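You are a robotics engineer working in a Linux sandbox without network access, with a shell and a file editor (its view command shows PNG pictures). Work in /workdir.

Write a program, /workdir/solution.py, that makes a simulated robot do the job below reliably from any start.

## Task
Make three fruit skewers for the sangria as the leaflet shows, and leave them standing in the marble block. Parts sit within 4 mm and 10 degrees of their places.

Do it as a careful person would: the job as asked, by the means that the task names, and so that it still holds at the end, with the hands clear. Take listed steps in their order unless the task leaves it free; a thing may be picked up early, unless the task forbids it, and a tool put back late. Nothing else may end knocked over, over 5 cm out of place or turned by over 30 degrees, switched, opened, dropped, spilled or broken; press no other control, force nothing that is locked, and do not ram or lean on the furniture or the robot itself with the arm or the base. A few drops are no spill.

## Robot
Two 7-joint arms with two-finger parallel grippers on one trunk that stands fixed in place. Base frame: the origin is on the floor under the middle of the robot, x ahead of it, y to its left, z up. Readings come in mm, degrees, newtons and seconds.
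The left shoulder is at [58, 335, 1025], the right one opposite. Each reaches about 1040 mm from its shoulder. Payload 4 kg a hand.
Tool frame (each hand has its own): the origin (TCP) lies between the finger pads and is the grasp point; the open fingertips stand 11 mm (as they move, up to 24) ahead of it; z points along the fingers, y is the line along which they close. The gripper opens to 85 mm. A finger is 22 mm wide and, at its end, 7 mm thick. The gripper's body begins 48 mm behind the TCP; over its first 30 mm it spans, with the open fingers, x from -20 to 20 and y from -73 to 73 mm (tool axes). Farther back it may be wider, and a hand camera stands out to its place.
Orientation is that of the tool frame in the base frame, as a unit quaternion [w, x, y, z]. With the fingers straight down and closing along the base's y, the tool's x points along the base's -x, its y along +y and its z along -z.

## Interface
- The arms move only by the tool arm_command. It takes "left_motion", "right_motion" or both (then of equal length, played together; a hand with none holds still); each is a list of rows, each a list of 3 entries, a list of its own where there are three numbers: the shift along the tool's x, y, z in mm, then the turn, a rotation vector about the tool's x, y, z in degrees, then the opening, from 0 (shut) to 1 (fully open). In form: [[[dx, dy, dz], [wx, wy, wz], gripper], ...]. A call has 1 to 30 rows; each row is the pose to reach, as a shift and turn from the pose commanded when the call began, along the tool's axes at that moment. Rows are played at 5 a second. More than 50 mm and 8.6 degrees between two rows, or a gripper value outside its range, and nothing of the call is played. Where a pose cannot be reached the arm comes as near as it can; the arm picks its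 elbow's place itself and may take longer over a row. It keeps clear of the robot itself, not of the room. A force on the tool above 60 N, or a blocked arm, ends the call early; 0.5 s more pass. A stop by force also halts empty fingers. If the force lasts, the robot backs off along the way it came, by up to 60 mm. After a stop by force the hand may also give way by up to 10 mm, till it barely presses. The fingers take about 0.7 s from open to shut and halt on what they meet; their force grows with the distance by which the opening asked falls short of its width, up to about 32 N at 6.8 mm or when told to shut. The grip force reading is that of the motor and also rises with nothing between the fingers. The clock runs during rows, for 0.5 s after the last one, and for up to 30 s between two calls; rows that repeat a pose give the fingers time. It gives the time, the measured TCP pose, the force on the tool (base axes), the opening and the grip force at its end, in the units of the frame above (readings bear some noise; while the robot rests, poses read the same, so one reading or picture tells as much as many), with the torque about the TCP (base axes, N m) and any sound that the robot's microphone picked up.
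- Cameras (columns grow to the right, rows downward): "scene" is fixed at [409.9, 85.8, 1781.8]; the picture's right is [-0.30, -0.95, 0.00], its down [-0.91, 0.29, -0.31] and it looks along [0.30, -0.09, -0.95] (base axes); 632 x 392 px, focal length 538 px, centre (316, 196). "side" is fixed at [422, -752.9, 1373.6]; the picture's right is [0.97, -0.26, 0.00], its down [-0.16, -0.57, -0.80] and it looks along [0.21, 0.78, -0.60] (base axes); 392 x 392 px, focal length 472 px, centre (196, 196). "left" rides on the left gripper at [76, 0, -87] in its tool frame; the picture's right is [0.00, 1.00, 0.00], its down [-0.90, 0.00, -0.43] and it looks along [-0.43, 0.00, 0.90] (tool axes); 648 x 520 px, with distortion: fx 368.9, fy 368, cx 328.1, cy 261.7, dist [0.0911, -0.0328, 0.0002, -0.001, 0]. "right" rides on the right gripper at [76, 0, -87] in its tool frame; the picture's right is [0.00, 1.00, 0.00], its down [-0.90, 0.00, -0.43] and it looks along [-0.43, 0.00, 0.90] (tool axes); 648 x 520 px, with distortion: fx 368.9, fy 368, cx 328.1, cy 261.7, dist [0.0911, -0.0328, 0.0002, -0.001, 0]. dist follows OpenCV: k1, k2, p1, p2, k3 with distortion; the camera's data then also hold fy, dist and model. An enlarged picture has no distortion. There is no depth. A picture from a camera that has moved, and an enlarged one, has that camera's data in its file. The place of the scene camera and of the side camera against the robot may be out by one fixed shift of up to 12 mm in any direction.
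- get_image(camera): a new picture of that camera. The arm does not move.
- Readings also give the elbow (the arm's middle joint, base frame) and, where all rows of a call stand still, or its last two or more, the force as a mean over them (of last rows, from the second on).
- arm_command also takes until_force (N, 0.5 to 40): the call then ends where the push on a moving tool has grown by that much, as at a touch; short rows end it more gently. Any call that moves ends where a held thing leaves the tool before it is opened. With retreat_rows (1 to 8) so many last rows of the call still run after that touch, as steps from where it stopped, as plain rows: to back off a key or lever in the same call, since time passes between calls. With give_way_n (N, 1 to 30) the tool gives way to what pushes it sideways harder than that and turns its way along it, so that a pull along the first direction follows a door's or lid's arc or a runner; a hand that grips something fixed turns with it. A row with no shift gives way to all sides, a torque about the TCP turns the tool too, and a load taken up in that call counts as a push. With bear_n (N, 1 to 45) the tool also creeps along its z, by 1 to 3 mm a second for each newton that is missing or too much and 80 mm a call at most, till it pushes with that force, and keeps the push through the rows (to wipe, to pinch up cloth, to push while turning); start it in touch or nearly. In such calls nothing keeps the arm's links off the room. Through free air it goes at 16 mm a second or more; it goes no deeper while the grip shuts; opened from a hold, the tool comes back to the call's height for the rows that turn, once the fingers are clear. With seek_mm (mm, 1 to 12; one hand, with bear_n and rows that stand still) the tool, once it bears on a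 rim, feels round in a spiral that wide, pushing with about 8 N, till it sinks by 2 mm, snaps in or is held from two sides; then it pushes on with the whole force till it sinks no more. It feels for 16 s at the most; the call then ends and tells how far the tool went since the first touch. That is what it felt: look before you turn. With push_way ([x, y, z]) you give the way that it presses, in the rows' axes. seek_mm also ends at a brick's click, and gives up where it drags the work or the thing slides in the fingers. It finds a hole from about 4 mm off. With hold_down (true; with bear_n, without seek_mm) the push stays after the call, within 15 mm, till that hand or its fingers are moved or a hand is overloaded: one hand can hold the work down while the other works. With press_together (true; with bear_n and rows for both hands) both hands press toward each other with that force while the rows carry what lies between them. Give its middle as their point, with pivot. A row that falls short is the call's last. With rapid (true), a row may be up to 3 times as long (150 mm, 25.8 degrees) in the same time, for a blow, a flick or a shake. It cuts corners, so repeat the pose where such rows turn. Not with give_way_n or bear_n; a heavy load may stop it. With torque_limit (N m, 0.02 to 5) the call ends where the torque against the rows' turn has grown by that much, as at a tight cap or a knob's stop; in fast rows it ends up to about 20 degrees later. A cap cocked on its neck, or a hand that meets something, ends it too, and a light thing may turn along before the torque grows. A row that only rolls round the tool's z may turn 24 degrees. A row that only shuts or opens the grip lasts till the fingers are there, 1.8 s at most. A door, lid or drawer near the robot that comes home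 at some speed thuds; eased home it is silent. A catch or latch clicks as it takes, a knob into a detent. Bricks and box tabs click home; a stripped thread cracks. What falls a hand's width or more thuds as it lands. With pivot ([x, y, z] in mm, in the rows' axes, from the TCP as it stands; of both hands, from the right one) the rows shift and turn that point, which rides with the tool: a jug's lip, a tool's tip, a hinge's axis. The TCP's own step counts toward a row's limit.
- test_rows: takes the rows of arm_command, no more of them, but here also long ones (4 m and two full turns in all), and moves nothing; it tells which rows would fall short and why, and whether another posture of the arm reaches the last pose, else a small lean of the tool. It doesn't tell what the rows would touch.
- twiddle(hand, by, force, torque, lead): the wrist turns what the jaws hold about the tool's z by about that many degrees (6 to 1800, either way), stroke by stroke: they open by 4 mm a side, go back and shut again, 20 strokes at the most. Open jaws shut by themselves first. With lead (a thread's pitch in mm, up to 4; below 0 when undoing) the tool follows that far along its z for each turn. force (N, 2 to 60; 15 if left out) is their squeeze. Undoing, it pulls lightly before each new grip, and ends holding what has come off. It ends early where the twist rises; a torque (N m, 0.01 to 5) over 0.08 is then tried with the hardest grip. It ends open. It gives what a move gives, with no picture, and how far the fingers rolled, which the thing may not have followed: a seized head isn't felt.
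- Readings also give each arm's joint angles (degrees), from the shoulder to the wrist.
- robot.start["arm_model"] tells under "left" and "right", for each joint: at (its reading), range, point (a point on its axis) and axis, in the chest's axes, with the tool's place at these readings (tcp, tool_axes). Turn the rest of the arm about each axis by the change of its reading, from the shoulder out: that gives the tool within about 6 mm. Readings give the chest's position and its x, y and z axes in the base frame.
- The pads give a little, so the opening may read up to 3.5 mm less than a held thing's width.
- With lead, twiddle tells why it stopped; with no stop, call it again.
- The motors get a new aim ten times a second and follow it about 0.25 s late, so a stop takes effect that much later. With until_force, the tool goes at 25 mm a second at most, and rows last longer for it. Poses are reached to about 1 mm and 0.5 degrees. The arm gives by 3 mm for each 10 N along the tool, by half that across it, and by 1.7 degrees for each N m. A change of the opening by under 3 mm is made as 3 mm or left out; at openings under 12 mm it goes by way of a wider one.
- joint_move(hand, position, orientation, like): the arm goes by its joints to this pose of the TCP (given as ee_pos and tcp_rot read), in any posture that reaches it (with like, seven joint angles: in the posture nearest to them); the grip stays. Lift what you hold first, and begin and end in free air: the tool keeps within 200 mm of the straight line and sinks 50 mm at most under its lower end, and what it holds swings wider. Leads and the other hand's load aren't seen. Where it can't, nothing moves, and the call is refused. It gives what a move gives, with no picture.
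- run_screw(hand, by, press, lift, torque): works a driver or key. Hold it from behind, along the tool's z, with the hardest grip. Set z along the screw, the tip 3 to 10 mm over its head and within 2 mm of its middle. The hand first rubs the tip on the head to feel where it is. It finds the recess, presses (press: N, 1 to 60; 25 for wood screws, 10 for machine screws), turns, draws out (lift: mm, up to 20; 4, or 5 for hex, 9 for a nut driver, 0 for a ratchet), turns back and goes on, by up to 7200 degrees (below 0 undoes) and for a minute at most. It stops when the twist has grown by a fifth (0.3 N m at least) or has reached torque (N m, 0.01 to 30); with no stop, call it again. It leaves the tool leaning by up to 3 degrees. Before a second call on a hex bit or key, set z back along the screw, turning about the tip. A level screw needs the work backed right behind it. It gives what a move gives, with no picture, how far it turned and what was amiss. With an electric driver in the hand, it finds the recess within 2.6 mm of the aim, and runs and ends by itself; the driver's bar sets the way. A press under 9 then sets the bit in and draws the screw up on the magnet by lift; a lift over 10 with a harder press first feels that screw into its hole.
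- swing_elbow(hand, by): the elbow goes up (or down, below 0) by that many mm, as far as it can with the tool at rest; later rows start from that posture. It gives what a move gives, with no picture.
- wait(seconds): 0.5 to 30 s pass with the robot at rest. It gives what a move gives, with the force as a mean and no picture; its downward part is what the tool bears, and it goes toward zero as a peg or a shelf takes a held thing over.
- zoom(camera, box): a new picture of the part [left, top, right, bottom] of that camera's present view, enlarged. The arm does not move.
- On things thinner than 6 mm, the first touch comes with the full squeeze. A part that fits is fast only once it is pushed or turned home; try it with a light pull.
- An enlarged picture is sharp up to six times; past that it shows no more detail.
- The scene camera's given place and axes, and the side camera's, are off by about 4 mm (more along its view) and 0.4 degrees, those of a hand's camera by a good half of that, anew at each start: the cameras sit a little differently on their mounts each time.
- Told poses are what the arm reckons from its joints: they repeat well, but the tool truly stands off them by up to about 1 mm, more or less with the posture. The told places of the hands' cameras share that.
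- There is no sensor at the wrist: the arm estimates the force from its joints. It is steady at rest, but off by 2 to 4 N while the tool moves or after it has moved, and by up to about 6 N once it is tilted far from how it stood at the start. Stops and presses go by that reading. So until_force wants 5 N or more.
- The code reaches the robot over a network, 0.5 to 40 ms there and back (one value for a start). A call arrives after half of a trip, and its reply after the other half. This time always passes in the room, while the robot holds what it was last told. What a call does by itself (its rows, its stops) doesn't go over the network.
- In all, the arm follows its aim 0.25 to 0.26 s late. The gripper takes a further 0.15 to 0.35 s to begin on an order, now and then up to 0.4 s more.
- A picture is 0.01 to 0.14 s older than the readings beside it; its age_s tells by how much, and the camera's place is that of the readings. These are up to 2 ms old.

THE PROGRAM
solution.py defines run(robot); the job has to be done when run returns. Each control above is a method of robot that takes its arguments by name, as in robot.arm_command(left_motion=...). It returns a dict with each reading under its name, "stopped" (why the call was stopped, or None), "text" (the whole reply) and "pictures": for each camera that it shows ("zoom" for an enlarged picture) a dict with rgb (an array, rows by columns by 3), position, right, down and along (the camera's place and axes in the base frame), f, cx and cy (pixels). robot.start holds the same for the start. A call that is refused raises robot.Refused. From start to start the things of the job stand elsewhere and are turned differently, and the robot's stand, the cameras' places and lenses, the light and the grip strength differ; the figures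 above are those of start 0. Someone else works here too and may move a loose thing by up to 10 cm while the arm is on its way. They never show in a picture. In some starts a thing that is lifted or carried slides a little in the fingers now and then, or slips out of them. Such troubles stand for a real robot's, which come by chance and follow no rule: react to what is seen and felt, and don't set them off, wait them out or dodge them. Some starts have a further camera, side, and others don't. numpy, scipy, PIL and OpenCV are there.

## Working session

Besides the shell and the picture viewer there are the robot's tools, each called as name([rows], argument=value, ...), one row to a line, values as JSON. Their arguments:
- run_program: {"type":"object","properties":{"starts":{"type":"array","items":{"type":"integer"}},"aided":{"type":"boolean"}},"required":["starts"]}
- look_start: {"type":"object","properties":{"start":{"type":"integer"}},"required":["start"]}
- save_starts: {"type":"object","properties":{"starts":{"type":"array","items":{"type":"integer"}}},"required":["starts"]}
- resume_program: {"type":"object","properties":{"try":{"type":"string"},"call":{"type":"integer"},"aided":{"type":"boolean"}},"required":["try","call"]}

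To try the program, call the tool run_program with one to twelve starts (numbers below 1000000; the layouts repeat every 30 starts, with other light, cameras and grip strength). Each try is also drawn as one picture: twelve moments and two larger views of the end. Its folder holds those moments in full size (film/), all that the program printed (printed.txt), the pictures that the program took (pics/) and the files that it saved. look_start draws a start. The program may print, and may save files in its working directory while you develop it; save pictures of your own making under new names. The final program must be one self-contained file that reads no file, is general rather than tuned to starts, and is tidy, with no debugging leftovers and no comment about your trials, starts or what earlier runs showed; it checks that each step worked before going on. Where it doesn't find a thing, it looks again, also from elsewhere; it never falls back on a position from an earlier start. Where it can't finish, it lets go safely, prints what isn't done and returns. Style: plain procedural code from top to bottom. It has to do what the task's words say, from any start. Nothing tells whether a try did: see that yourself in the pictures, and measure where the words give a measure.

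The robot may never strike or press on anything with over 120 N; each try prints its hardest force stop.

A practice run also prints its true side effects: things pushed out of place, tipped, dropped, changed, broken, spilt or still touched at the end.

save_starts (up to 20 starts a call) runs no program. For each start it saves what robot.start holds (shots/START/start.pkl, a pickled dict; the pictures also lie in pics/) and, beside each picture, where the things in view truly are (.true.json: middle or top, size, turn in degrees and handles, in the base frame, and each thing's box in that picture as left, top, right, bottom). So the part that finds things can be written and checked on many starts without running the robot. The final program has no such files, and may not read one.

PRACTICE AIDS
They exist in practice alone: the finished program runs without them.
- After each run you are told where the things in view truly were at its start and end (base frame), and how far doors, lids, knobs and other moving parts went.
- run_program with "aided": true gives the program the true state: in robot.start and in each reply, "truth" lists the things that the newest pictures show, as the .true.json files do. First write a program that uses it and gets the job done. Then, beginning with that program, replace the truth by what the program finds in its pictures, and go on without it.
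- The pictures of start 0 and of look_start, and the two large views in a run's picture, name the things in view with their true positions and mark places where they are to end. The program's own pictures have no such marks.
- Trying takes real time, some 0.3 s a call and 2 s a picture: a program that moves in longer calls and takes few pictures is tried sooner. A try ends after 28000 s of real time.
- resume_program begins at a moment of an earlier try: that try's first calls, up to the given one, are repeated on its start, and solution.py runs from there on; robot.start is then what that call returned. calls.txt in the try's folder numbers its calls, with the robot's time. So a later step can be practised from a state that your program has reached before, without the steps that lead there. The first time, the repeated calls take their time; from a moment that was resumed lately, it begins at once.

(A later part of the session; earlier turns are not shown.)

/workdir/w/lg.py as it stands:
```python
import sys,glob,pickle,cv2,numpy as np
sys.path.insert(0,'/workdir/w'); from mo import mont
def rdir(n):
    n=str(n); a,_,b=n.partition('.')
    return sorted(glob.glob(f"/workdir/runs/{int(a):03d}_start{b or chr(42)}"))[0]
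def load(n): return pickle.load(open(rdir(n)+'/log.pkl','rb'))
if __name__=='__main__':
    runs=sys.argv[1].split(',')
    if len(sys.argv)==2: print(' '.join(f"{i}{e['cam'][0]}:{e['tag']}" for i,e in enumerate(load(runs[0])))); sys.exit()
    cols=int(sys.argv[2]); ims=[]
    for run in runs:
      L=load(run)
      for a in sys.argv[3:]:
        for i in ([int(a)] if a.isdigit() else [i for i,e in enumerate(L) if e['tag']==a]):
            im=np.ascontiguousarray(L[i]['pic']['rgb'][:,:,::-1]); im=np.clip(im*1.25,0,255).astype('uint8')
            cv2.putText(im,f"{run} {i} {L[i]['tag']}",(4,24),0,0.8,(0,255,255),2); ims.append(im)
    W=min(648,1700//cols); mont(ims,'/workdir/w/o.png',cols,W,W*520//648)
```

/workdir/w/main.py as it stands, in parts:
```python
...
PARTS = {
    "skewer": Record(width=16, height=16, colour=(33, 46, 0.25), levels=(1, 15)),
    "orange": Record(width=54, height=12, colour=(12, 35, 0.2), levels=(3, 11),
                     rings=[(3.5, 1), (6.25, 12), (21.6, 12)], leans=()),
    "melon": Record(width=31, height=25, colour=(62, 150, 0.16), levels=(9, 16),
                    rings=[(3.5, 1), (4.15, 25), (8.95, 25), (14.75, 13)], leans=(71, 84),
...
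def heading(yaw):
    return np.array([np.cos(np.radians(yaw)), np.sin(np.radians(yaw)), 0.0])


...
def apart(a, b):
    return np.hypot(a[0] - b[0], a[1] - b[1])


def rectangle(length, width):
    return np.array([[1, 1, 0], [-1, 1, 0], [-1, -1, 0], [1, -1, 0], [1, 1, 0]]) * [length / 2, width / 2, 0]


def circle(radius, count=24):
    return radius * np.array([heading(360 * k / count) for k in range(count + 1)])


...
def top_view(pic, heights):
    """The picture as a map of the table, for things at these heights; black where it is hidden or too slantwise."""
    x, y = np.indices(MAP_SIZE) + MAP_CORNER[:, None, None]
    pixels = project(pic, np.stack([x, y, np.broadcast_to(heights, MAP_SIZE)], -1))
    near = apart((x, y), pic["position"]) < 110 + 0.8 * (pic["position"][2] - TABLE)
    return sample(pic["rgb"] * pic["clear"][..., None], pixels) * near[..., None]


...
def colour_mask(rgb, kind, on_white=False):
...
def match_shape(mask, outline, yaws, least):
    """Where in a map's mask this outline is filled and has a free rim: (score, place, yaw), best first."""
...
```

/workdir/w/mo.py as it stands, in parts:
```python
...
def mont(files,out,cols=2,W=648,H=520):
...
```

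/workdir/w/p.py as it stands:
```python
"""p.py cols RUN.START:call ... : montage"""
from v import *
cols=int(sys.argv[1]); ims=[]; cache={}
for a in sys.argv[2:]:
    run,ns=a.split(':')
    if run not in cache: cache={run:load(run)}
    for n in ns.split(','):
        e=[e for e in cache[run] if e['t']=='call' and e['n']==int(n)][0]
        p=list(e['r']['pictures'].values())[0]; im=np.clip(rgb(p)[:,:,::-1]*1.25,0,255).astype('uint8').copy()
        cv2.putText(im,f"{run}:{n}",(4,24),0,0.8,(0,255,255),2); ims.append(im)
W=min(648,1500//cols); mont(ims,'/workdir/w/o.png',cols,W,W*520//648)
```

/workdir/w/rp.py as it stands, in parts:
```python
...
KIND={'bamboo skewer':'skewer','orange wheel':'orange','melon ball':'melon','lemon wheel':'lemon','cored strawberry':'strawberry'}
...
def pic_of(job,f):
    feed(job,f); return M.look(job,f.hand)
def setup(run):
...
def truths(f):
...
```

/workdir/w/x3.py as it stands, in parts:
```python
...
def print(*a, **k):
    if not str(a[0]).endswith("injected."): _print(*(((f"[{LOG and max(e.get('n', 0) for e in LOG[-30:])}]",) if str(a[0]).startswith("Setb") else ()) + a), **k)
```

```bash
cd /workdir/w; python3 - <<'EOF'
from rp import *
L=load('19.11'); last=None
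for e in L:
    if e['t']=='call' and e['r'].get('truth'):
        T=[(t.raw['centre'],t.raw['tilt']) for t in truths(Record(truth=e['r']['truth'])) if t.kind=='skewer' and t.raw['centre'][1]>50 and t.raw['centre'][2]>830]
        if T and T!=last: print(e['n'],'/'.join(x for x in e['stack'] if x not in('g','command','add_part','call')),T); last=T
EOF
```

```text
30 stand_skewer/move [([717.0, 70.0, 887.0], 0)]
31 stand_skewer/move [([776.0, 71.0, 884.0], 0)]
33 stand_skewer/lower/move [([775.0, 71.0, 870.0], 0)]
36 stand_skewer/lower/move [([774.0, 72.0, 866.0], 0)]
37 stand_skewer/lower/move [([774.0, 72.0, 841.0], 0)]
39 stand_skewer/let_go/set_opening [([774.0, 72.0, 840.0], 0)]
91 stand_skewer/travel/move [([774.0, 72.0, 840.0], 0), ([688.0, 56.0, 832.0], 90)]
92 stand_skewer/travel/move [([774.0, 72.0, 840.0], 0)]
279 thread_fruit/lower/move [([775.0, 71.0, 840.0], 1)]
280 thread_fruit/let_go/move [([774.0, 71.0, 841.0], 1)]
281 thread_fruit/let_go/set_opening [([774.0, 72.0, 840.0], 0)]
362 thread_fruit/aim_at_pin/move [([774.0, 72.0, 841.0], 0)]
363 recover/recover/check_fingers/move [([774.0, 72.0, 840.0], 0)]
447 thread_fruit/lower/move [([776.0, 72.0, 840.0], 1)]
448 thread_fruit/let_go/move [([774.0, 72.0, 841.0], 1)]
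449 thread_fruit/let_go/set_opening [([775.0, 72.0, 840.0], 0)]
553 recover/recover/check_fingers/move [([777.0, 72.0, 841.0], 2)]
554 recover/recover/check_fingers/set_opening [([774.0, 72.0, 840.0], 0)]
655 thread_fruit/lower/move [([780.0, 72.0, 841.0], 5)]
656 recover/recover/check_fingers/move [([780.0, 72.0, 841.0], 4)]
```

```bash
cd /workdir/w; python3 v.py 19.11 646 664 | cut -c1-200 | grep -v fit_edges; python3 p.py 3 19.11:649,653,660 19.11:$(python3 v.py 19.11 700 800 in_place | awk '{print $1}' | tr '\n' ',' | sed 's/,$//')
```

```text
646 1099s pick/close_on/move l 3 [609.8 253.5 816.7] [-49.7  40.2] op 32.1 F [ 2.3  3.3 -1.3] 
    646 close_on < pick () -> None (strawberry, [-10.   -0.   24.9]) 
    646 pick < add_part (strawberry) -> None (strawberry, [-10.   -0.   24.9]) 
647 1101s thread_fruit/travel/move l 8 [652.1  68.8 817. ] [ 1.  39.9] op 31.2 F [1.3 4.3 1. ] 
648 1103s thread_fruit/move l 6 [652.1  69.1 958.3] [ 1.  39.8] op 31.2 F [ 1.2  2.7 -0.3] 
649 1105s thread_fruit/move l 5 [709.2  69.7 958.3] [ 1.2 40.2] op 31.2 F [-0.8  3.9  0.4] 
650 thread_fruit/look zoom left
    650 fit_pin < thread_fruit ([775.7  71.2 921.3], 1.12) -> [774.3  71.1 921.3]  
651 thread_fruit/look_down_bore/look zoom left
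    651 fit_bore < look_down_bore (strawberry, [717.7  69.8 932.8], (7, 4, 10)) -> [716.5  69.8 932.7]  
652 1107s thread_fruit/aim_at_pin/move l 5 [767.6  71.3 956.7] [ 1.2 40.2] op 30.9 F [0.6 4.3 0.2] 
653 thread_fruit/aim_at_pin/look_down_bore/look zoom left
    653 fit_bore < look_down_bore (strawberry, [774.9  71.4 931.1], (7, 4, 10)) -> [774.8  71.6 932.5]  
    653 find_tip < aim_at_pin ([775.   71.5 921.3], 2.80) -> [774.3  71.1 921.3]  
    653 aim_at_pin < thread_fruit ([774.3  71.1 921.3], (1.12, 40)) -> [774.3  71.1 921.3] (strawberry, [-10.2  -0.2  23.1]) 
654 1108s thread_fruit/lower/move l 3 [767.3  70.3 950.6] [ 1.2 39.8] op 30.9 F [1.4 4.6 2. ] 
    654 lower < thread_fruit (left, [767.3  70.8 950.5]) -> 950.60 (strawberry, [-10.2  -0.2  23.1]) 
655 1110s thread_fruit/lower/move l 4 [767.   70.3 945.6] [ 1.1 39.8] op 0.0 F [0.1 4.4 2.1] 
656 1111s recover/recover/check_fingers/move l 3 [767.   70.7 945.3] [ 1.2 40.1] op 0.0 F [-0.4  4.3  2.2] 
657 1112s recover/recover/check_fingers/set_opening l 2 [767.   70.7 945.3] [ 1.2 40.1] op 30.0 F [-0.3  4.3  2.1] 
    657 check_fingers < recover () -> None  
658 1115s recover/recover l 10 [767.5  70.8 960.5] [ 1.2 40.1] op 30.0 F [0.5 3.9 1.1] 
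659 1117s in_place/travel/move l 4 [670.1  69.2 905.5] [ 1.3 54.7] op 30.0 F [0.1 1.8 1.6] 
660 in_place/look get_image left
    660 in_place < add_part (strawberry, 0) -> True  
661 1119s recover/recover l 10 [670.1  69.2 959.6] [ 1.2 54.7] op 30.0 F [1.  2.1 0. ] 
662 1121s survey/set_opening l 2 [670.1  68.7 960. ] [ 1.2 54.7] op 85.2 F [ 0.9  2.7 -0.2] 
663 1124s survey/view_from/travel/move l 8 [629.9 275.5 999.7] [-0.1 25.8] op 85.2 F [-0.9  2.8  0.8] 
664 survey/view_from/look get_image leftTraceback (most recent call last):
  File "/workdir/w/p.py", line 9, in <module>
    p=list(e['r']['pictures'].values())[0]; im=np.clip(rgb(p)[:,:,::-1]*1.25,0,255).astype('uint8').copy()
      ~~~~~~~~~~~~~~~~~~~~~~~~~~~~~~~~~^^^
IndexError: list index out of range
```

View /workdir/runs/019_start11/film.png

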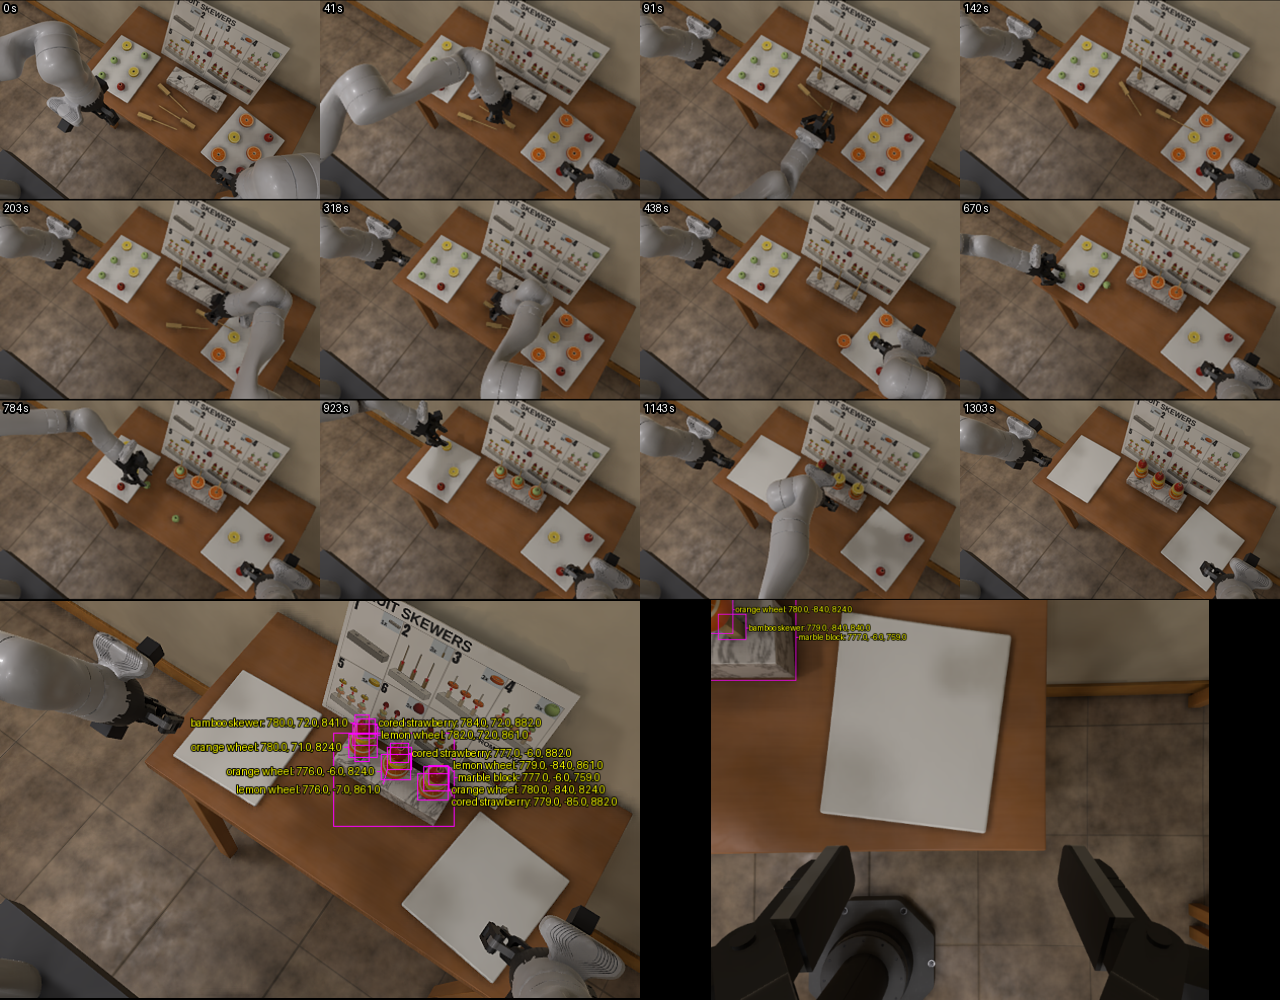

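```bash
cd /workdir/w; cat > fin.py <<'EOF'
"""fin.py RUNS: final offsets from the sockets' axes, and the pin tips as seen"""
from rp import *
import glob
def final(run):
    L=load(run); T={}; seen=[]
    last=[e['r']['truth'] for e in L if e['t']=='call' and e['r'].get('truth') and sum(t['name'] in KIND and t['centre'][2]>815 for t in e['r']['truth'])>=13]
    for e in L:
        if e['t']=='fn' and e['name']=='fit_pin' and e['out'] is not None: seen.append(e['out'][:2]-e['args'][0][:2])
    if not last: return
    b=[t for t in last[-1] if 'block' in t['name']]
    if not b: return
    b=b[0]; S=[np.array(b['centre'])+k*78*M.heading(b['yaw']) for k in(-1,0,1)]
    off=[(round(min(M.apart(t['centre'],s) for s in S),1),KIND[t['name']],t['tilt']) for t in last[-1] if t['name'] in KIND and t['centre'][2]>815]
    print(run,len(off),max(off),'tip seen max',np.abs(seen).max(0),'mean',np.mean(seen,0))
for r in sys.argv[1].split(','):
    for d in sorted(glob.glob(f'/workdir/runs/{int(r):03d}_start*')): final(r+'.'+d.split('start')[1])
EOF
timeout 500 python3 fin.py 12,13,14,15,16,17,18,19
```

```text
12.0 15 (np.float64(1.7), 'strawberry', 0) tip seen max [1.3 1.3] mean [-0.  -0.2]
12.1 15 (np.float64(2.1), 'orange', 0) tip seen max [5.4 4.9] mean [-2.2  1.7]
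12.5 15 (np.float64(1.7), 'strawberry', 0) tip seen max [0.8 1. ] mean [-0.1 -0.3]
12.6 15 (np.float64(1.6), 'strawberry', 0) tip seen max [1.5 1.8] mean [0.1 0.6]
13.10 15 (np.float64(1.9), 'lemon', 0) tip seen max [1.6 2.1] mean [0.9 0.4]
13.11 15 (np.float64(1.7), 'strawberry', 0) tip seen max [1.5 0.3] mean [-0.5 -0. ]
13.12 15 (np.float64(2.2), 'strawberry', 0) tip seen max [1.6 0.5] mean [-0.4  0.2]
13.13 15 (np.float64(2.2), 'strawberry', 0) tip seen max [1.7 0.8] mean [-0.5 -0.2]
13.4 15 (np.float64(1.9), 'strawberry', 0) tip seen max [1.1 1.5] mean [-0.   0.2]
13.7 15 (np.float64(1.6), 'strawberry', 0) tip seen max [1.4 1.6] mean [-0.8 -0.6]
13.8 15 (np.float64(2.0), 'melon', 0) tip seen max [1.6 0.9] mean [-1.  -0.3]
13.9 15 (np.float64(1.2), 'strawberry', 0) tip seen max [1.4 1.2] mean [0.  0.2]
14.104 15 (np.float64(1.3), 'strawberry', 0) tip seen max [1.2 1.4] mean [ 0.2 -0.4]
14.15 15 (np.float64(1.5), 'strawberry', 0) tip seen max [0.8 0.9] mean [0.3 0.2]
14.17 15 (np.float64(2.2), 'melon', 0) tip seen max [1.3 1.5] mean [-0.3  0.4]
14.18 15 (np.float64(1.4), 'melon', 0) tip seen max [1.2 1.7] mean [-0.3 -0.7]
14.19 15 (np.float64(1.4), 'strawberry', 0) tip seen max [1.4 4.9] mean [-0.1 -0.1]
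14.3 15 (np.float64(2.7), 'melon', 0) tip seen max [1.7 1.8] mean [-0.6 -0.5]
14.31 15 (np.float64(2.2), 'orange', 0) tip seen max [1.3 2.2] mean [-0.5 -1.8]
14.34 15 (np.float64(2.3), 'melon', 0) tip seen max [1.1 2. ] mean [-0.4  1. ]
14.44 15 (np.float64(1.9), 'melon', 0) tip seen max [1.8 0.9] mean [-1.3 -0.1]
14.74 15 (np.float64(2.0), 'orange', 0) tip seen max [1.  1.3] mean [-0.  -0.1]
17.3 15 (np.float64(2.1), 'orange', 0) tip seen max [3.8 2.5] mean [-0.4  0.2]
17.5 15 (np.float64(1.4), 'orange', 0) tip seen max [1.6 4.9] mean [-0.6  2.1]
17.6 15 (np.float64(2.2), 'orange', 0) tip seen max [2.1 1.5] mean [-0.6  0.1]
17.7 15 (np.float64(2.0), 'strawberry', 0) tip seen max [2.2 2. ] mean [-1.6 -0.8]
17.8 15 (np.float64(1.1), 'strawberry', 0) tip seen max [1.4 1.4] mean [-0.8 -0.3]
18.0 15 (np.float64(2.2), 'orange', 0) tip seen max [1.7 6.6] mean [0.2 0.4]
18.2 15 (np.float64(1.1), 'orange', 0) tip seen max [2.1 2.6] mean [ 0.1 -1.3]
18.4 15 (np.float64(1.9), 'strawberry', 0) tip seen max [1.9 1.2] mean [0.6 0.4]
18.9 15 (np.float64(2.1), 'lemon', 0) tip seen max [1.6 1.7] mean [-0.2 -0.6]
19.11 15 (np.float64(9.7), 'strawberry', 4) tip seen max [1.4 8.2] mean [-0.5  2.4]
19.13 15 (np.float64(2.2), 'melon', 0) tip seen max [2.9 1.3] mean [-1.5  0.2]
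19.14 15 (np.float64(2.0), 'strawberry', 0) tip seen max [1.2 1. ] mean [-0.6  0.4]
19.40 15 (np.float64(1.8), 'melon', 0) tip seen max [2.1 2.2] mean [ 0.1 -0.9]
```

```bash
cd /workdir/w; for r in 19.11 18.0 17.5 14.19; do echo $r; python3 v.py $r 0 2000 fit_block,fit_pin | grep -v "stand_skewer" | cut -c1-130 | awk 'NR<3 || /fit_pin/ || /find_block/' | tail -32 | cut -c1-110; done 2>&1 | head -110
```

```text
19.11
    113 fit_block < find_block ((10, 10, 2)) -> {top:[777.5  -6.9 777.7], yaw:1.62}  
    140 fit_block < find_block ((10, 10, 2)) -> {top:[776.9  -6.4 777.1], yaw:1.77}  
    148 fit_block < find_block ((10, 10, 2)) -> {top:[777.4  -6.7 777.6], yaw:1.68}  
    247 fit_block < find_block ((10, 10, 2)) -> {top:[776.5  -6.1 776.7], yaw:1.73}  
    255 fit_block < find_block ((10, 10, 2)) -> {top:[778.   -6.4 776.9], yaw:1.65}  
    272 fit_pin < thread_fruit ([775.7  71.5 921.9], 1.65) -> [775.1  71.8 921.9]  
    302 fit_pin < thread_fruit ([778.   -6.4 921.9], 1.65) -> [777.   -6.9 921.9]  
    331 fit_pin < thread_fruit ([778.8 -84.1 921.7], 1.73) -> [778.4 -84.2 921.7]  
    360 fit_pin < thread_fruit ([774.1  71.9 921.7], 1.73) -> [774.7  71.5 921.7]  
    374 fit_block < find_block ((10, 10, 2)) -> {top:[777.   -6.5 776.5], yaw:1.58}  
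    383 fit_block < find_block ((10, 10, 2)) -> {top:[778.   -7.  776.1], yaw:1.65}  
    415 fit_block < find_block ((10, 10, 2)) -> None  
    415 fit_block < find_block ((10, 10, 2)) -> None  
    415 fit_block < find_block ((10, 10, 2)) -> {top:[777.9 -14.6 775.6], yaw:1.47}  
    423 fit_block < find_block ((10, 10, 2)) -> None  
    423 fit_block < find_block ((10, 10, 2)) -> None  
    423 fit_block < find_block ((10, 10, 2)) -> {top:[778.2 -14.1 776.5], yaw:1.55}  
    440 fit_pin < thread_fruit ([775.8  63.4 920.6], 1.47) -> [775.3  71.3 920.6]  
    488 fit_pin < thread_fruit ([777.9 -14.6 920.6], 1.47) -> [777.1  -6.7 920.6]  
    517 fit_pin < thread_fruit ([779.9 -92.5 920.6], 1.47) -> [779.4 -84.3 920.6]  
    547 fit_pin < thread_fruit ([775.8  63.4 920.6], 1.47) -> [775.5  71.  920.6]  
    565 fit_block < find_block ((10, 10, 2)) -> {top:[777.2  -6.8 776.3], yaw:1.12}  
    574 fit_block < find_block ((10, 10, 2)) -> {top:[777.9  -7.  777.1], yaw:1.65}  
    591 fit_pin < thread_fruit ([777.2  -6.8 921.3], 1.12) -> [776.6  -6.7 921.3]  
    621 fit_pin < thread_fruit ([780.1 -84.9 922.1], 1.65) -> [779.2 -84.4 922.1]  
    650 fit_pin < thread_fruit ([775.7  71.2 921.3], 1.12) -> [774.3  71.1 921.3]  
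    668 fit_block < find_block ((10, 10, 2)) -> {top:[777.   -6.9 776.1], yaw:1.88}  
    677 fit_block < find_block ((10, 10, 2)) -> {top:[777.5  -6.8 778.1], yaw:1.69}  
    693 fit_pin < thread_fruit ([777.5  -6.8 923.1], 1.69) -> [777.   -6.5 923.1]  
    733 fit_block < find_block ((10, 10, 2)) -> {top:[777.   -5.8 776.2], yaw:1.73}  
    741 fit_block < find_block ((10, 10, 2)) -> {top:[777.9  -6.1 777.4], yaw:1.61}  
    758 fit_pin < thread_fruit ([779.3 -83.8 921.2], 1.73) -> [779.2 -84.7 921.2]  
18.0
    73 fit_block < find_block ((10, 10, 2)) -> {top:[757.8   4.  777.6], yaw:7.33}  
    141 fit_block < find_block ((10, 10, 2)) -> {top:[756.6   5.8 776. ], yaw:7.09}  
    149 fit_block < find_block ((10, 10, 2)) -> {top:[756.9   4.4 777.8], yaw:7.36}  
    179 fit_block < find_block ((10, 10, 2)) -> {top:[755.9   5.9 776.7], yaw:7.07}  
    187 fit_block < find_block ((10, 10, 2)) -> {top:[757.    4.4 777.7], yaw:7.38}  
    230 fit_pin < thread_fruit ([747.   81.8 922.7], 7.38) -> [747.5  82.5 922.7]  
    259 fit_pin < thread_fruit ([757.    4.4 922.7], 7.38) -> [756.9   3.9 922.7]  
    289 fit_pin < thread_fruit ([767.  -72.9 922.7], 7.38) -> [766.3 -73.3 922.7]  
    318 fit_pin < thread_fruit ([746.4  83.3 921.7], 7.07) -> [747.4  82.9 921.7]  
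    348 fit_pin < thread_fruit ([755.9   5.9 921.7], 7.07) -> [756.6   4.8 921.7]  
    389 fit_block < find_block ((10, 10, 2)) -> {top:[756.3   6.1 776.3], yaw:7.19}  
    398 fit_block < find_block ((10, 10, 2)) -> {top:[757.4   4.  776.2], yaw:7.47}  
    463 fit_block < find_block ((10, 10, 2)) -> None  
    463 fit_block < find_block ((10, 10, 2)) -> None  
    463 fit_block < find_block ((10, 10, 2)) -> {top:[756.1  -1.2 780.4], yaw:6.54}  
    471 fit_block < find_block ((10, 10, 2)) -> None  
    471 fit_block < find_block ((10, 10, 2)) -> None  
    471 fit_block < find_block ((10, 10, 2)) -> {top:[757.2  -3.6 780.1], yaw:6.85}  
    488 fit_pin < thread_fruit ([765.  -78.7 925.4], 6.54) -> [764.7 -73.3 925.4]  
    520 fit_pin < thread_fruit ([747.2  76.3 925.4], 6.54) -> [745.5  82.8 925.4]  
    536 fit_block < find_block ((10, 10, 2)) -> {top:[755.9   6.  775.8], yaw:7.45}  
    544 fit_block < find_block ((10, 10, 2)) -> {top:[757.4   4.6 776.8], yaw:7.61}  
    561 fit_pin < thread_fruit ([745.8  83.4 920.8], 7.45) -> [747.   82.9 920.8]  
    591 fit_pin < thread_fruit ([755.9   6.  920.8], 7.45) -> [757.6   4.5 920.8]  
    621 fit_pin < thread_fruit ([767.7 -72.7 921.8], 7.61) -> [767.4 -73.7 921.8]  
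    660 fit_block < find_block ((10, 10, 2)) -> {top:[755.9   6.2 776.3], yaw:7.60}  
    669 fit_block < find_block ((10, 10, 2)) -> {top:[757.1   4.2 777.4], yaw:7.49}  
    685 fit_pin < thread_fruit ([745.6  83.6 921.3], 7.60) -> [747.3  82.2 921.3]  
    721 fit_block < find_block ((10, 10, 2)) -> {top:[756.2   5.9 776.6], yaw:7.42}  
    729 fit_block < find_block ((10, 10, 2)) -> {top:[757.1   4.5 777.1], yaw:7.56}  
    746 fit_pin < thread_fruit ([757.1   4.5 922.1], 7.56) -> [757.6   3.9 922.1]  
    775 fit_pin < thread_fruit ([767.3 -72.8 922.1], 7.56) -> [766.5 -73.1 922.1]  
17.5
    9 fit_block < find_block () -> {top:[761.8  -6.9 777.1], yaw:-6.64}  
    17 fit_block < find_block () -> {top:[761.8  -5.7 778.1], yaw:-6.60}  
    88 fit_block < find_block () -> {top:[761.7  -7.2 776.7], yaw:-6.64}  
    96 fit_block < find_block () -> {top:[761.7  -4.9 777.7], yaw:-6.49}  
    128 fit_block < find_block () -> {top:[761.4  -7.1 777.5], yaw:-6.62}  
    136 fit_block < find_block () -> {top:[761.4  -5.9 778.7], yaw:-6.49}  
    167 fit_block < find_block () -> {top:[761.4  -6.8 777.5], yaw:-6.67}  
    175 fit_block < find_block () -> {top:[761.4  -5.7 778.1], yaw:-6.56}  
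    217 fit_pin < thread_fruit ([770.3  71.8 923.1], -6.56) -> [770.9  72.6 923.1]  
    247 fit_pin < thread_fruit ([761.4  -5.7 923.1], -6.56) -> [760.9  -6.2 923.1]  
    277 fit_pin < thread_fruit ([752.4 -83.2 923.1], -6.56) -> [752.  -83.5 923.1]  
    312 fit_block < find_block () -> {top:[759.5  -9.7 782.1], yaw:-6.82}  
    321 fit_block < find_block () -> {top:[761.8  -5.9 777.9], yaw:-6.71}  
    337 fit_pin < thread_fruit ([768.8  67.8 927.1], -6.82) -> [767.8  71.4 927.1]  
    369 fit_pin < thread_fruit ([759.5  -9.7 927.1], -6.82) -> [758.7  -6.1 927.1]  
    390 fit_block < find_block () -> {top:[761.5 -10.4 777.4], yaw:-6.23}  
    398 fit_block < find_block () -> None  
    398 fit_block < find_block () -> {top:[760.1  -8.2 783.6], yaw:-6.25}  
    415 fit_pin < thread_fruit ([753.  -87.9 922.4], -6.23) -> [751.6 -83.1 922.4]  
    445 fit_pin < thread_fruit ([769.9  67.2 922.4], -6.23) -> [769.9  71.4 922.4]  
    475 fit_pin < thread_fruit ([761.5 -10.4 922.4], -6.23) -> [760.6  -6.1 922.4]  
    505 fit_pin < thread_fruit ([751.6 -85.7 928.6], -6.25) -> [750.1 -83.7 928.6]  
    536 fit_pin < thread_fruit ([769.9  67.2 922.4], -6.23) -> [769.9  71.2 922.4]  
    554 fit_block < find_block () -> None  
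    554 fit_block < find_block () -> {top:[764.1  -0.7 772.6], yaw:-6.17}  
    563 fit_block < find_block () -> {top:[760.9  -2.4 783.2], yaw:-6.15}  
    579 fit_pin < thread_fruit ([760.9  -2.4 928.2], -6.15) -> [759.4  -6.  928.2]  
    621 fit_block < find_block () -> {top:[760.5  -8.8 780.9], yaw:-6.75}  
    629 fit_block < find_block () -> {top:[760.1  -7.9 781.7], yaw:-6.63}  
    645 fit_pin < thread_fruit ([751.  -85.4 926.7], -6.63) -> [751.3 -82.8 926.7]  
14.19
    6 fit_block < find_block () -> {top:[743.    2.6 776.8], yaw:-0.03}  
    12 fit_block < find_block () -> {top:[742.8  -0.4 777.6], yaw:-0.26}  
    106 fit_pin < thread_fruit ([743.1  77.6 922.6], -0.26) -> [742.4  78.1 922.6]  
    134 fit_pin < thread_fruit ([742.8  -0.4 922.6], -0.26) -> [741.9  -1.1 922.6]  
    162 fit_pin < thread_fruit ([742.4 -78.3 922.6], -0.26) -> [741.7 -78.4 922.6]  
    190 fit_pin < thread_fruit ([743.1  80.6 921.8], -0.03) -> [743.9  78.7 921.8]  
    217 fit_pin < thread_fruit ([743.    2.6 921.8], -0.03) -> [743.5  -0.3 921.8]  
    245 fit_pin < thread_fruit ([743.  -75.4 921.8], -0.03) -> [743.5 -77.5 921.8]  
    278 fit_block < find_block () -> None  
    278 fit_block < find_block () -> {top:[742.1  -4.3 778.9], yaw:-0.41}  
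    284 fit_block < find_block () -> None  
    284 fit_block < find_block () -> None  
```

```bash
cd /workdir/w; python3 g.py 19.31 230 372 | cut -c1-200; python3 v.py 19.31 298 345 | grep -E "get_image|zoom" | cut -c1-100; python3 g.py 19.12 60 260 | cut -c1-220
```

```text
232    STOP stopped in row 3 (right hand): the held thing left the tool; the commanded pose is now the
234    check_fingers -> False
237 in_place ['orange', 0] False
254 choose orange [ 764. -249.  749.] yaw 0 lean 0 right [50. 40.] w54 op68 end None | true [((664, 48, 746), -54, 0)]
265    closed
282 in_place ['orange', 0] True
284 choose orange [ 675. -342.  749.] yaw 0 lean 0 right [50. 40.] w54 op68 end None | true [((664, 48, 746), -54, 0)]
287 choose orange [ 676. -342.  749.] yaw 0 lean 0 right [50. 40.] w54 op68 end None | true [((664, 48, 746), -54, 0)]
295    closed
312 in_place ['orange', 1] True
343 choose orange [662.  53. 740.] yaw 0 lean 0 right [50. 40.] w54 op68 end None | true [((664, 48, 746), -54, 0)]
346 choose orange [664.  49. 740.] yaw 0 lean 0 right [50. 40.] w54 op68 end None | true [((664, 48, 746), -54, 0)]
354    closed
371 in_place ['orange', 2] True
372 choose melon [606. 301. 749.] yaw 0 lean 0 left [-50.  40.] w31 op45 end None | true []
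300 thread_fruit/look zoom right
301 thread_fruit/look_down_bore/look zoom right
303 thread_fruit/aim_at_pin/look_down_bore/look zoom right
312 in_place/look get_image right
316 survey/view_from/look get_image left
318 survey/view_from/look get_image left
320 survey/view_from/look get_image left
324 survey/view_from/look get_image right
326 survey/view_from/look get_image right
328 survey/view_from/look get_image right
331 survey/view_from/look get_image left
333 survey/view_from/look get_image left
335 survey/view_from/look get_image left
338 survey/view_from/look get_image right
340 survey/view_from/look get_image right
342 survey/view_from/look get_image right
345 pick/reach_for/examine/look get_image right
62 choose skewer [574.  49. 740.] yaw 276 lean 0 right [-84. -22.] w16 op30 end None | true [((580, -1, 748), 97, 90), ((635, -29, 748), -74, 90), ((667, -56, 770), 63, 75)]
69    closed
75    check_fingers -> False
78 in_place ['skewer', 0] False
95 choose skewer [648.  11. 740.] yaw 12 lean 0 left [-78.  40.] w60 op74 end 40 | true [((699, 2, 773), 88, 74), ((636, -28, 747), -95, 93), ((669, -48, 766), 73, 77)]
97 choose skewer [649.   1. 740.] yaw 360 lean 0 left [-90.  40.] w60 op74 end 40 | true [((699, 2, 773), 88, 74), ((636, -28, 747), -95, 93), ((669, -48, 766), 73, 77)]
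99 choose skewer [649.   2. 740.] yaw -0 lean 0 left [-90.  40.] w60 op74 end 40 | true [((699, 2, 773), 88, 74), ((636, -28, 747), -95, 93), ((669, -48, 766), 73, 77)]
106    closed
108    STOP stopped in row 6 (left hand): the held thing left the tool; the commanded pose is now the 
110    check_fingers -> False
126 choose skewer [656.  19. 740.] yaw 342 lean 0 right [72. 40.] w60 op74 end 40 | true [((705, 20, 774), 84, 72), ((638, -30, 747), -98, 93), ((668, -49, 766), 72, 77)]
128 choose skewer [618. -35. 740.] yaw 340 lean 0 left [-20.  20.] w16 op30 end 20 | true [((705, 20, 774), 84, 72), ((638, -30, 747), -98, 93), ((668, -49, 766), 72, 77)]
131 choose skewer [655.  26. 740.] yaw -4 lean 0 right [86. 40.] w60 op74 end 40 | true [((705, 20, 774), 84, 72), ((638, -30, 747), -98, 93), ((668, -49, 766), 72, 77)]
134 choose skewer [655.  26. 740.] yaw 356 lean 0 right [86. 40.] w60 op74 end 40 | true [((705, 20, 774), 84, 72), ((638, -30, 747), -98, 93), ((668, -49, 766), 72, 77)]
141    closed
151 choose skewer [621. -36. 740.] yaw 338 lean 0 left [-112.   40.] w60 op74 end 40 | true [((673, 63, 748), 29, 90), ((639, -30, 748), -114, 90), ((668, -49, 766), 73, 77)]
153 choose skewer [619. -34. 740.] yaw 342 lean 0 left [-108.   40.] w60 op74 end 40 | true [((673, 63, 748), 29, 90), ((639, -30, 748), -114, 90), ((668, -49, 766), 73, 77)]
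155 choose skewer [619. -34. 740.] yaw 341 lean 0 left [-109.   40.] w60 op74 end 40 | true [((673, 63, 748), 29, 90), ((639, -30, 748), -114, 90), ((668, -49, 766), 73, 77)]
162    closed
173 choose skewer [630. -82. 740.] yaw 78 lean 0 left [ 78. -22.] w16 op30 end None | true [((673, 63, 748), 29, 90), ((640, -32, 748), -102, 90), ((593, 54, 748), 177, 90)]
175 choose skewer [629. -82. 740.] yaw 78 lean 0 left [ 78. -22.] w16 op30 end None | true [((673, 63, 748), 29, 90), ((640, -32, 748), -102, 90), ((593, 54, 748), 177, 90)]
182    closed
197 in_place ['skewer', 0] True
199 choose skewer [591.   2. 740.] yaw 88 lean 0 left [ 88. -22.] w16 op30 end None | true [((673, 63, 748), 29, 90), ((593, 54, 748), 177, 90)]
201 choose skewer [590.   2. 740.] yaw 87 lean 0 left [ 87. -22.] w16 op30 end None | true [((673, 63, 748), 29, 90), ((593, 54, 748), 177, 90)]
208    closed
223 in_place ['skewer', 1] True
224 choose skewer [648. 109. 740.] yaw 299 lean 0 left [-61. -10.] w16 op30 end None | true [((673, 63, 748), 29, 90)]
226 choose skewer [649. 108. 740.] yaw 299 lean 0 left [-61. -10.] w16 op30 end None | true [((673, 63, 748), 29, 90)]
249 choose skewer [648. 109. 740.] yaw 300 lean 0 left [-60. -10.] w16 op30 end None | true [((673, 63, 748), 29, 90)]
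251 choose skewer [649. 108. 740.] yaw 299 lean 0 left [-61. -10.] w16 op30 end None | true [((673, 63, 748), 29, 90)]
```

```bash
cd /workdir/w; python3 v.py 19.12 224 234 | cut -c1-200 | grep -v fit_edges; python3 p.py 3 19.12:226,232 19.31:242,248,252,320,328,335
```

```text
224 377s pick/park/travel/move l 9 [ 560.3  329.9 1000.9] [-0.3 25.5] op 30.0 F [ 1.5 -1.1 -1.2] 
    224 choose_grasp < reach_for (skewer) -> {thing:{kind:skewer, at:[648. 109. 740.], yaw:299.00, lean:0}, hand:left, angles:[-61. -10.], position:[656.8  93.  766.3], width:16, opening:30, end:None}
225 380s pick/reach_for/travel/move l 12 [658.4  93.7 820.7] [-60.9 -10. ] op 30.0 F [ 0.8 -2.5  0.2] 
226 pick/reach_for/examine/look get_image left
    226 scan < examine (left) -> None  
    226 choose_grasp < reach_for (skewer) -> {thing:{kind:skewer, at:[649. 108. 740.], yaw:299.00, lean:0}, hand:left, angles:[-61. -10.], position:[657.8  92.  766.3], width:16, opening:30, end:None}
227 382s pick/reach_for/move l 2 [657.6  92.5 808.6] [-61.1 -10. ] op 30.0 F [ 2.4 -1.   0.4] 
228 384s pick/reach_for/lower/move l 7 [657.3  91.8 774.3] [-61.1 -10. ] op 30.0 F [-0.3 -1.7  0.7] 
    228 lower < reach_for (left, [657.8  92.  774.3]) -> 774.30  
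229 386s pick/reach_for/lower/move l 11 [658.1  92.3 764.9] [-61.   -9.8] op 30.0 F [ 0.6 -0.3  1.9] stopped in row 9 (left hand): the force on the t
    229 lower < reach_for (left, [657.8  92.  752.3], 770.35) -> 764.90  
230 387s pick/reach_for/move l 2 [657.   91.1 766.1] [-61.1 -10. ] op 30.0 F [ 0.9 -0.5 -0.7] 
231 pick/reach_for/examine/look get_image left
    231 scan < examine (left) -> None  
232 390s pick/reach_for/move l 3 [657.7  91.6 821. ] [-61.1 -10. ] op 30.0 F [ 0.2  0.5 -0.3] 
233 392s recover/recover l 10 [656.9  91.  859.8] [-61.1 -10. ] op 30.0 F [ 0.1 -0.6 -2.3] 
234 394s survey/set_opening l 2 [657.3  91.1 860. ] [-60.7 -10. ] op 85.1 F [ 0.5 -1.1 -1.8] Traceback (most recent call last):
  File "/workdir/w/p.py", line 9, in <module>
    p=list(e['r']['pictures'].values())[0]; im=np.clip(rgb(p)[:,:,::-1]*1.25,0,255).astype('uint8').copy()
      ~~~~~~~~~~~~~~~~~~~~~~~~~~~~~~~~~^^^
IndexError: list index out of range
```

View /workdir/w/o.png

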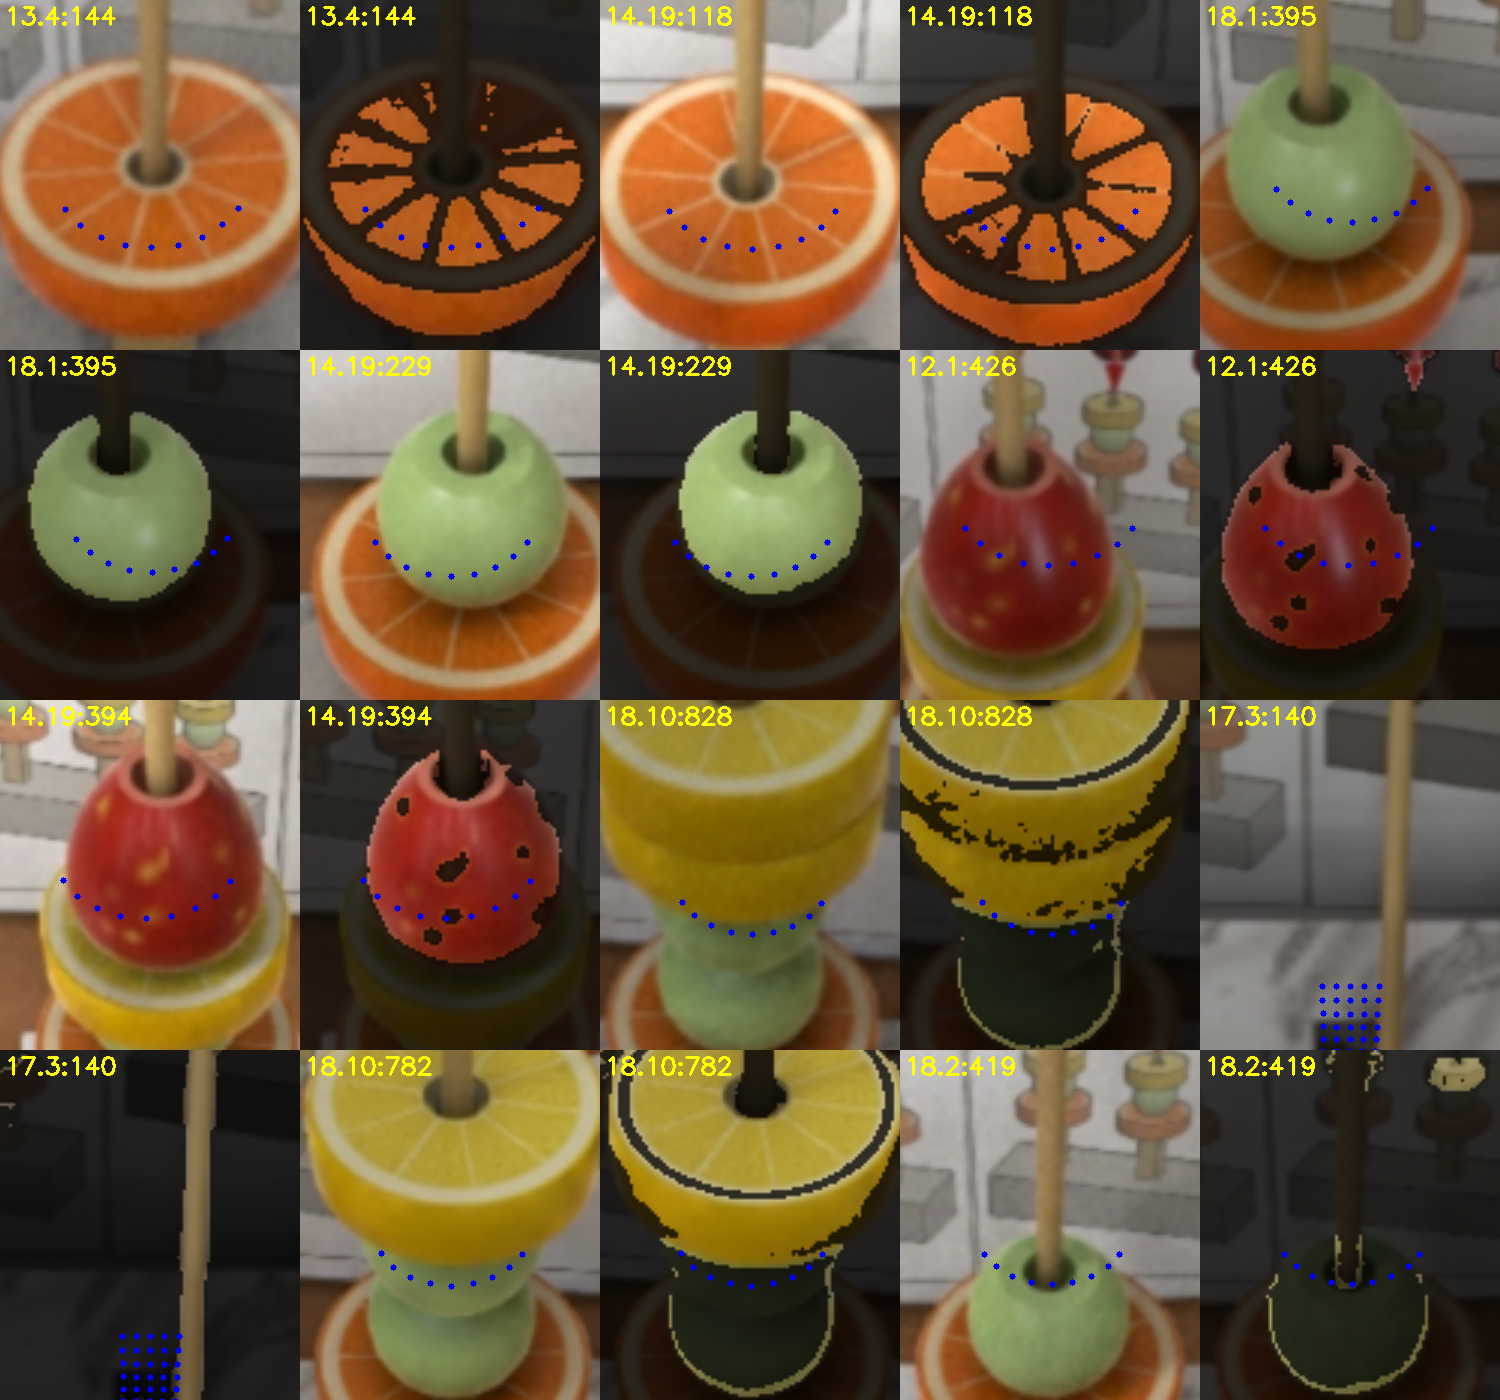

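```bash
cd /workdir/w; python3 - <<'EOF'
s=open('p.py').read()
s=s.replace("e=[e for e in cache[run] if e['t']=='call' and e['n']==int(n)][0]","e=min([e for e in cache[run] if e['t']=='call' and e['name'] in('get_image','zoom')],key=lambda e:abs(e['n']-int(n))); n=e['n']")
open('p.py','w').write(s)
EOF
python3 p.py 3 19.12:226,231 19.31:320,328,335,342
```

```text
(no output)
```

View /workdir/w/o.png

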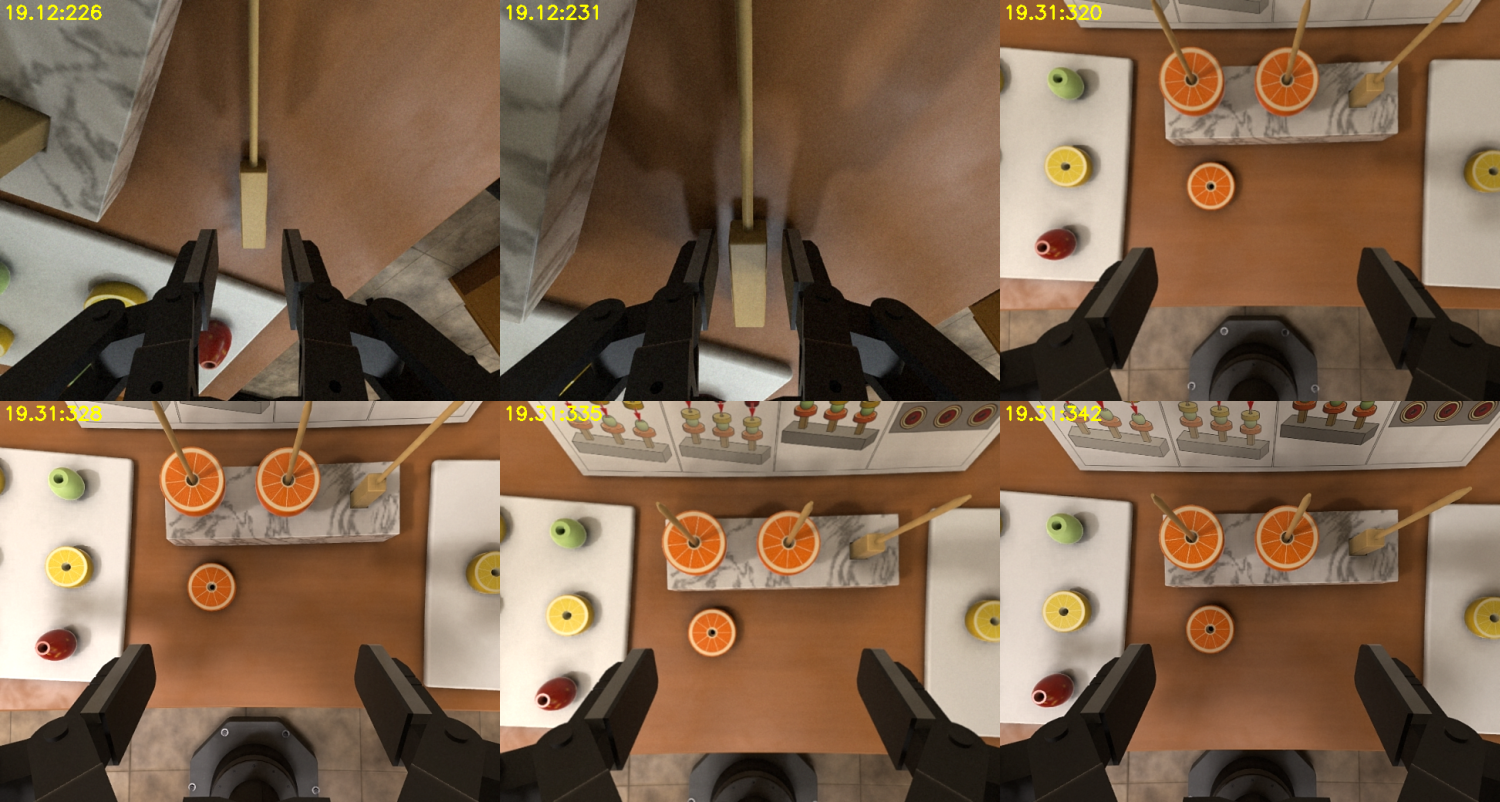

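```bash
cd /workdir/w; cat > dm.py <<'EOF'
"""dm.py kind RUN:n,n : masks and match scores"""
from rp import *
kind=sys.argv[1]; part=M.PARTS[kind]; ims=[]
for a in sys.argv[2:]:
    run,ns=a.split(':'); job,F=setup(run)
    for f in F:
        if str(f.n) not in ns.split(','): continue
        pic=pic_of(job,f)
        mask=np.all([M.colour_mask(M.top_view(pic, job.ground + l), kind, job.ground > 740) for l in part.levels], axis=0)
        if kind=='skewer': m=M.match_shape(mask, M.rectangle(60,16), range(0,180,5), 0.2)
        else:
            mask = cv2.morphologyEx(mask.astype(np.uint8), cv2.MORPH_CLOSE, np.ones((5, 5), np.uint8))>0; m=M.match_shape(mask, M.circle(part.width/2-1),[0],0.2)
        print(run,f.n,[(round(float(s),2),p[:2].tolist(),y) for s,p,y in m])
        v=np.clip(M.top_view(pic,job.ground+8)[...,::-1]*1.2,0,255).astype('uint8'); w=v.copy(); w[~mask]//=5
        for I in (v,w): ims.append(np.ascontiguousarray(I[30:300,290:620][::-1,::-1]))
mont(ims,'o.png',4,375,307)
EOF
python3 dm.py skewer 19.12:226,231; cp o.png o1.png; python3 dm.py orange 19.31:320,328,335,342; python3 -c "
import cv2,numpy as np
cv2.imwrite('o.png',np.vstack([cv2.imread('o1.png'),cv2.imread('o.png')]))"
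```

```text
19.12 226 [(0.81, [649.0, 108.0], np.float64(120.0)), (0.22, [684.0, 44.0], np.float64(130.0))]
19.12 231 [(0.44, [648.0, 108.0], np.float64(120.0)), (0.21, [646.0, 138.0], np.float64(80.0)), (0.21, [679.0, 59.0], np.float64(125.0)), (0.21, [657.0, 119.0], np.float64(160.0))]
19.31 320 [(0.64, [667.0, 45.0], np.float64(0.0)), (0.4, [757.0, 56.0], np.float64(0.0)), (0.4, [760.0, -39.0], np.float64(0.0))]
19.31 328 [(0.6, [667.0, 45.0], np.float64(0.0)), (0.42, [758.0, 57.0], np.float64(0.0)), (0.39, [760.0, -39.0], np.float64(0.0)), (0.21, [793.0, -13.0], np.float64(0.0)), (0.2, [797.0, 72.0], np.float64(0.0))]
19.31 335 [(0.63, [667.0, 46.0], np.float64(0.0)), (0.44, [768.0, 71.0], np.float64(0.0)), (0.39, [747.0, -31.0], np.float64(0.0))]
19.31 342 [(0.64, [669.0, 46.0], np.float64(0.0)), (0.44, [771.0, 73.0], np.float64(0.0)), (0.38, [748.0, -31.0], np.float64(0.0)), (0.21, [738.0, 48.0], np.float64(0.0))]
```

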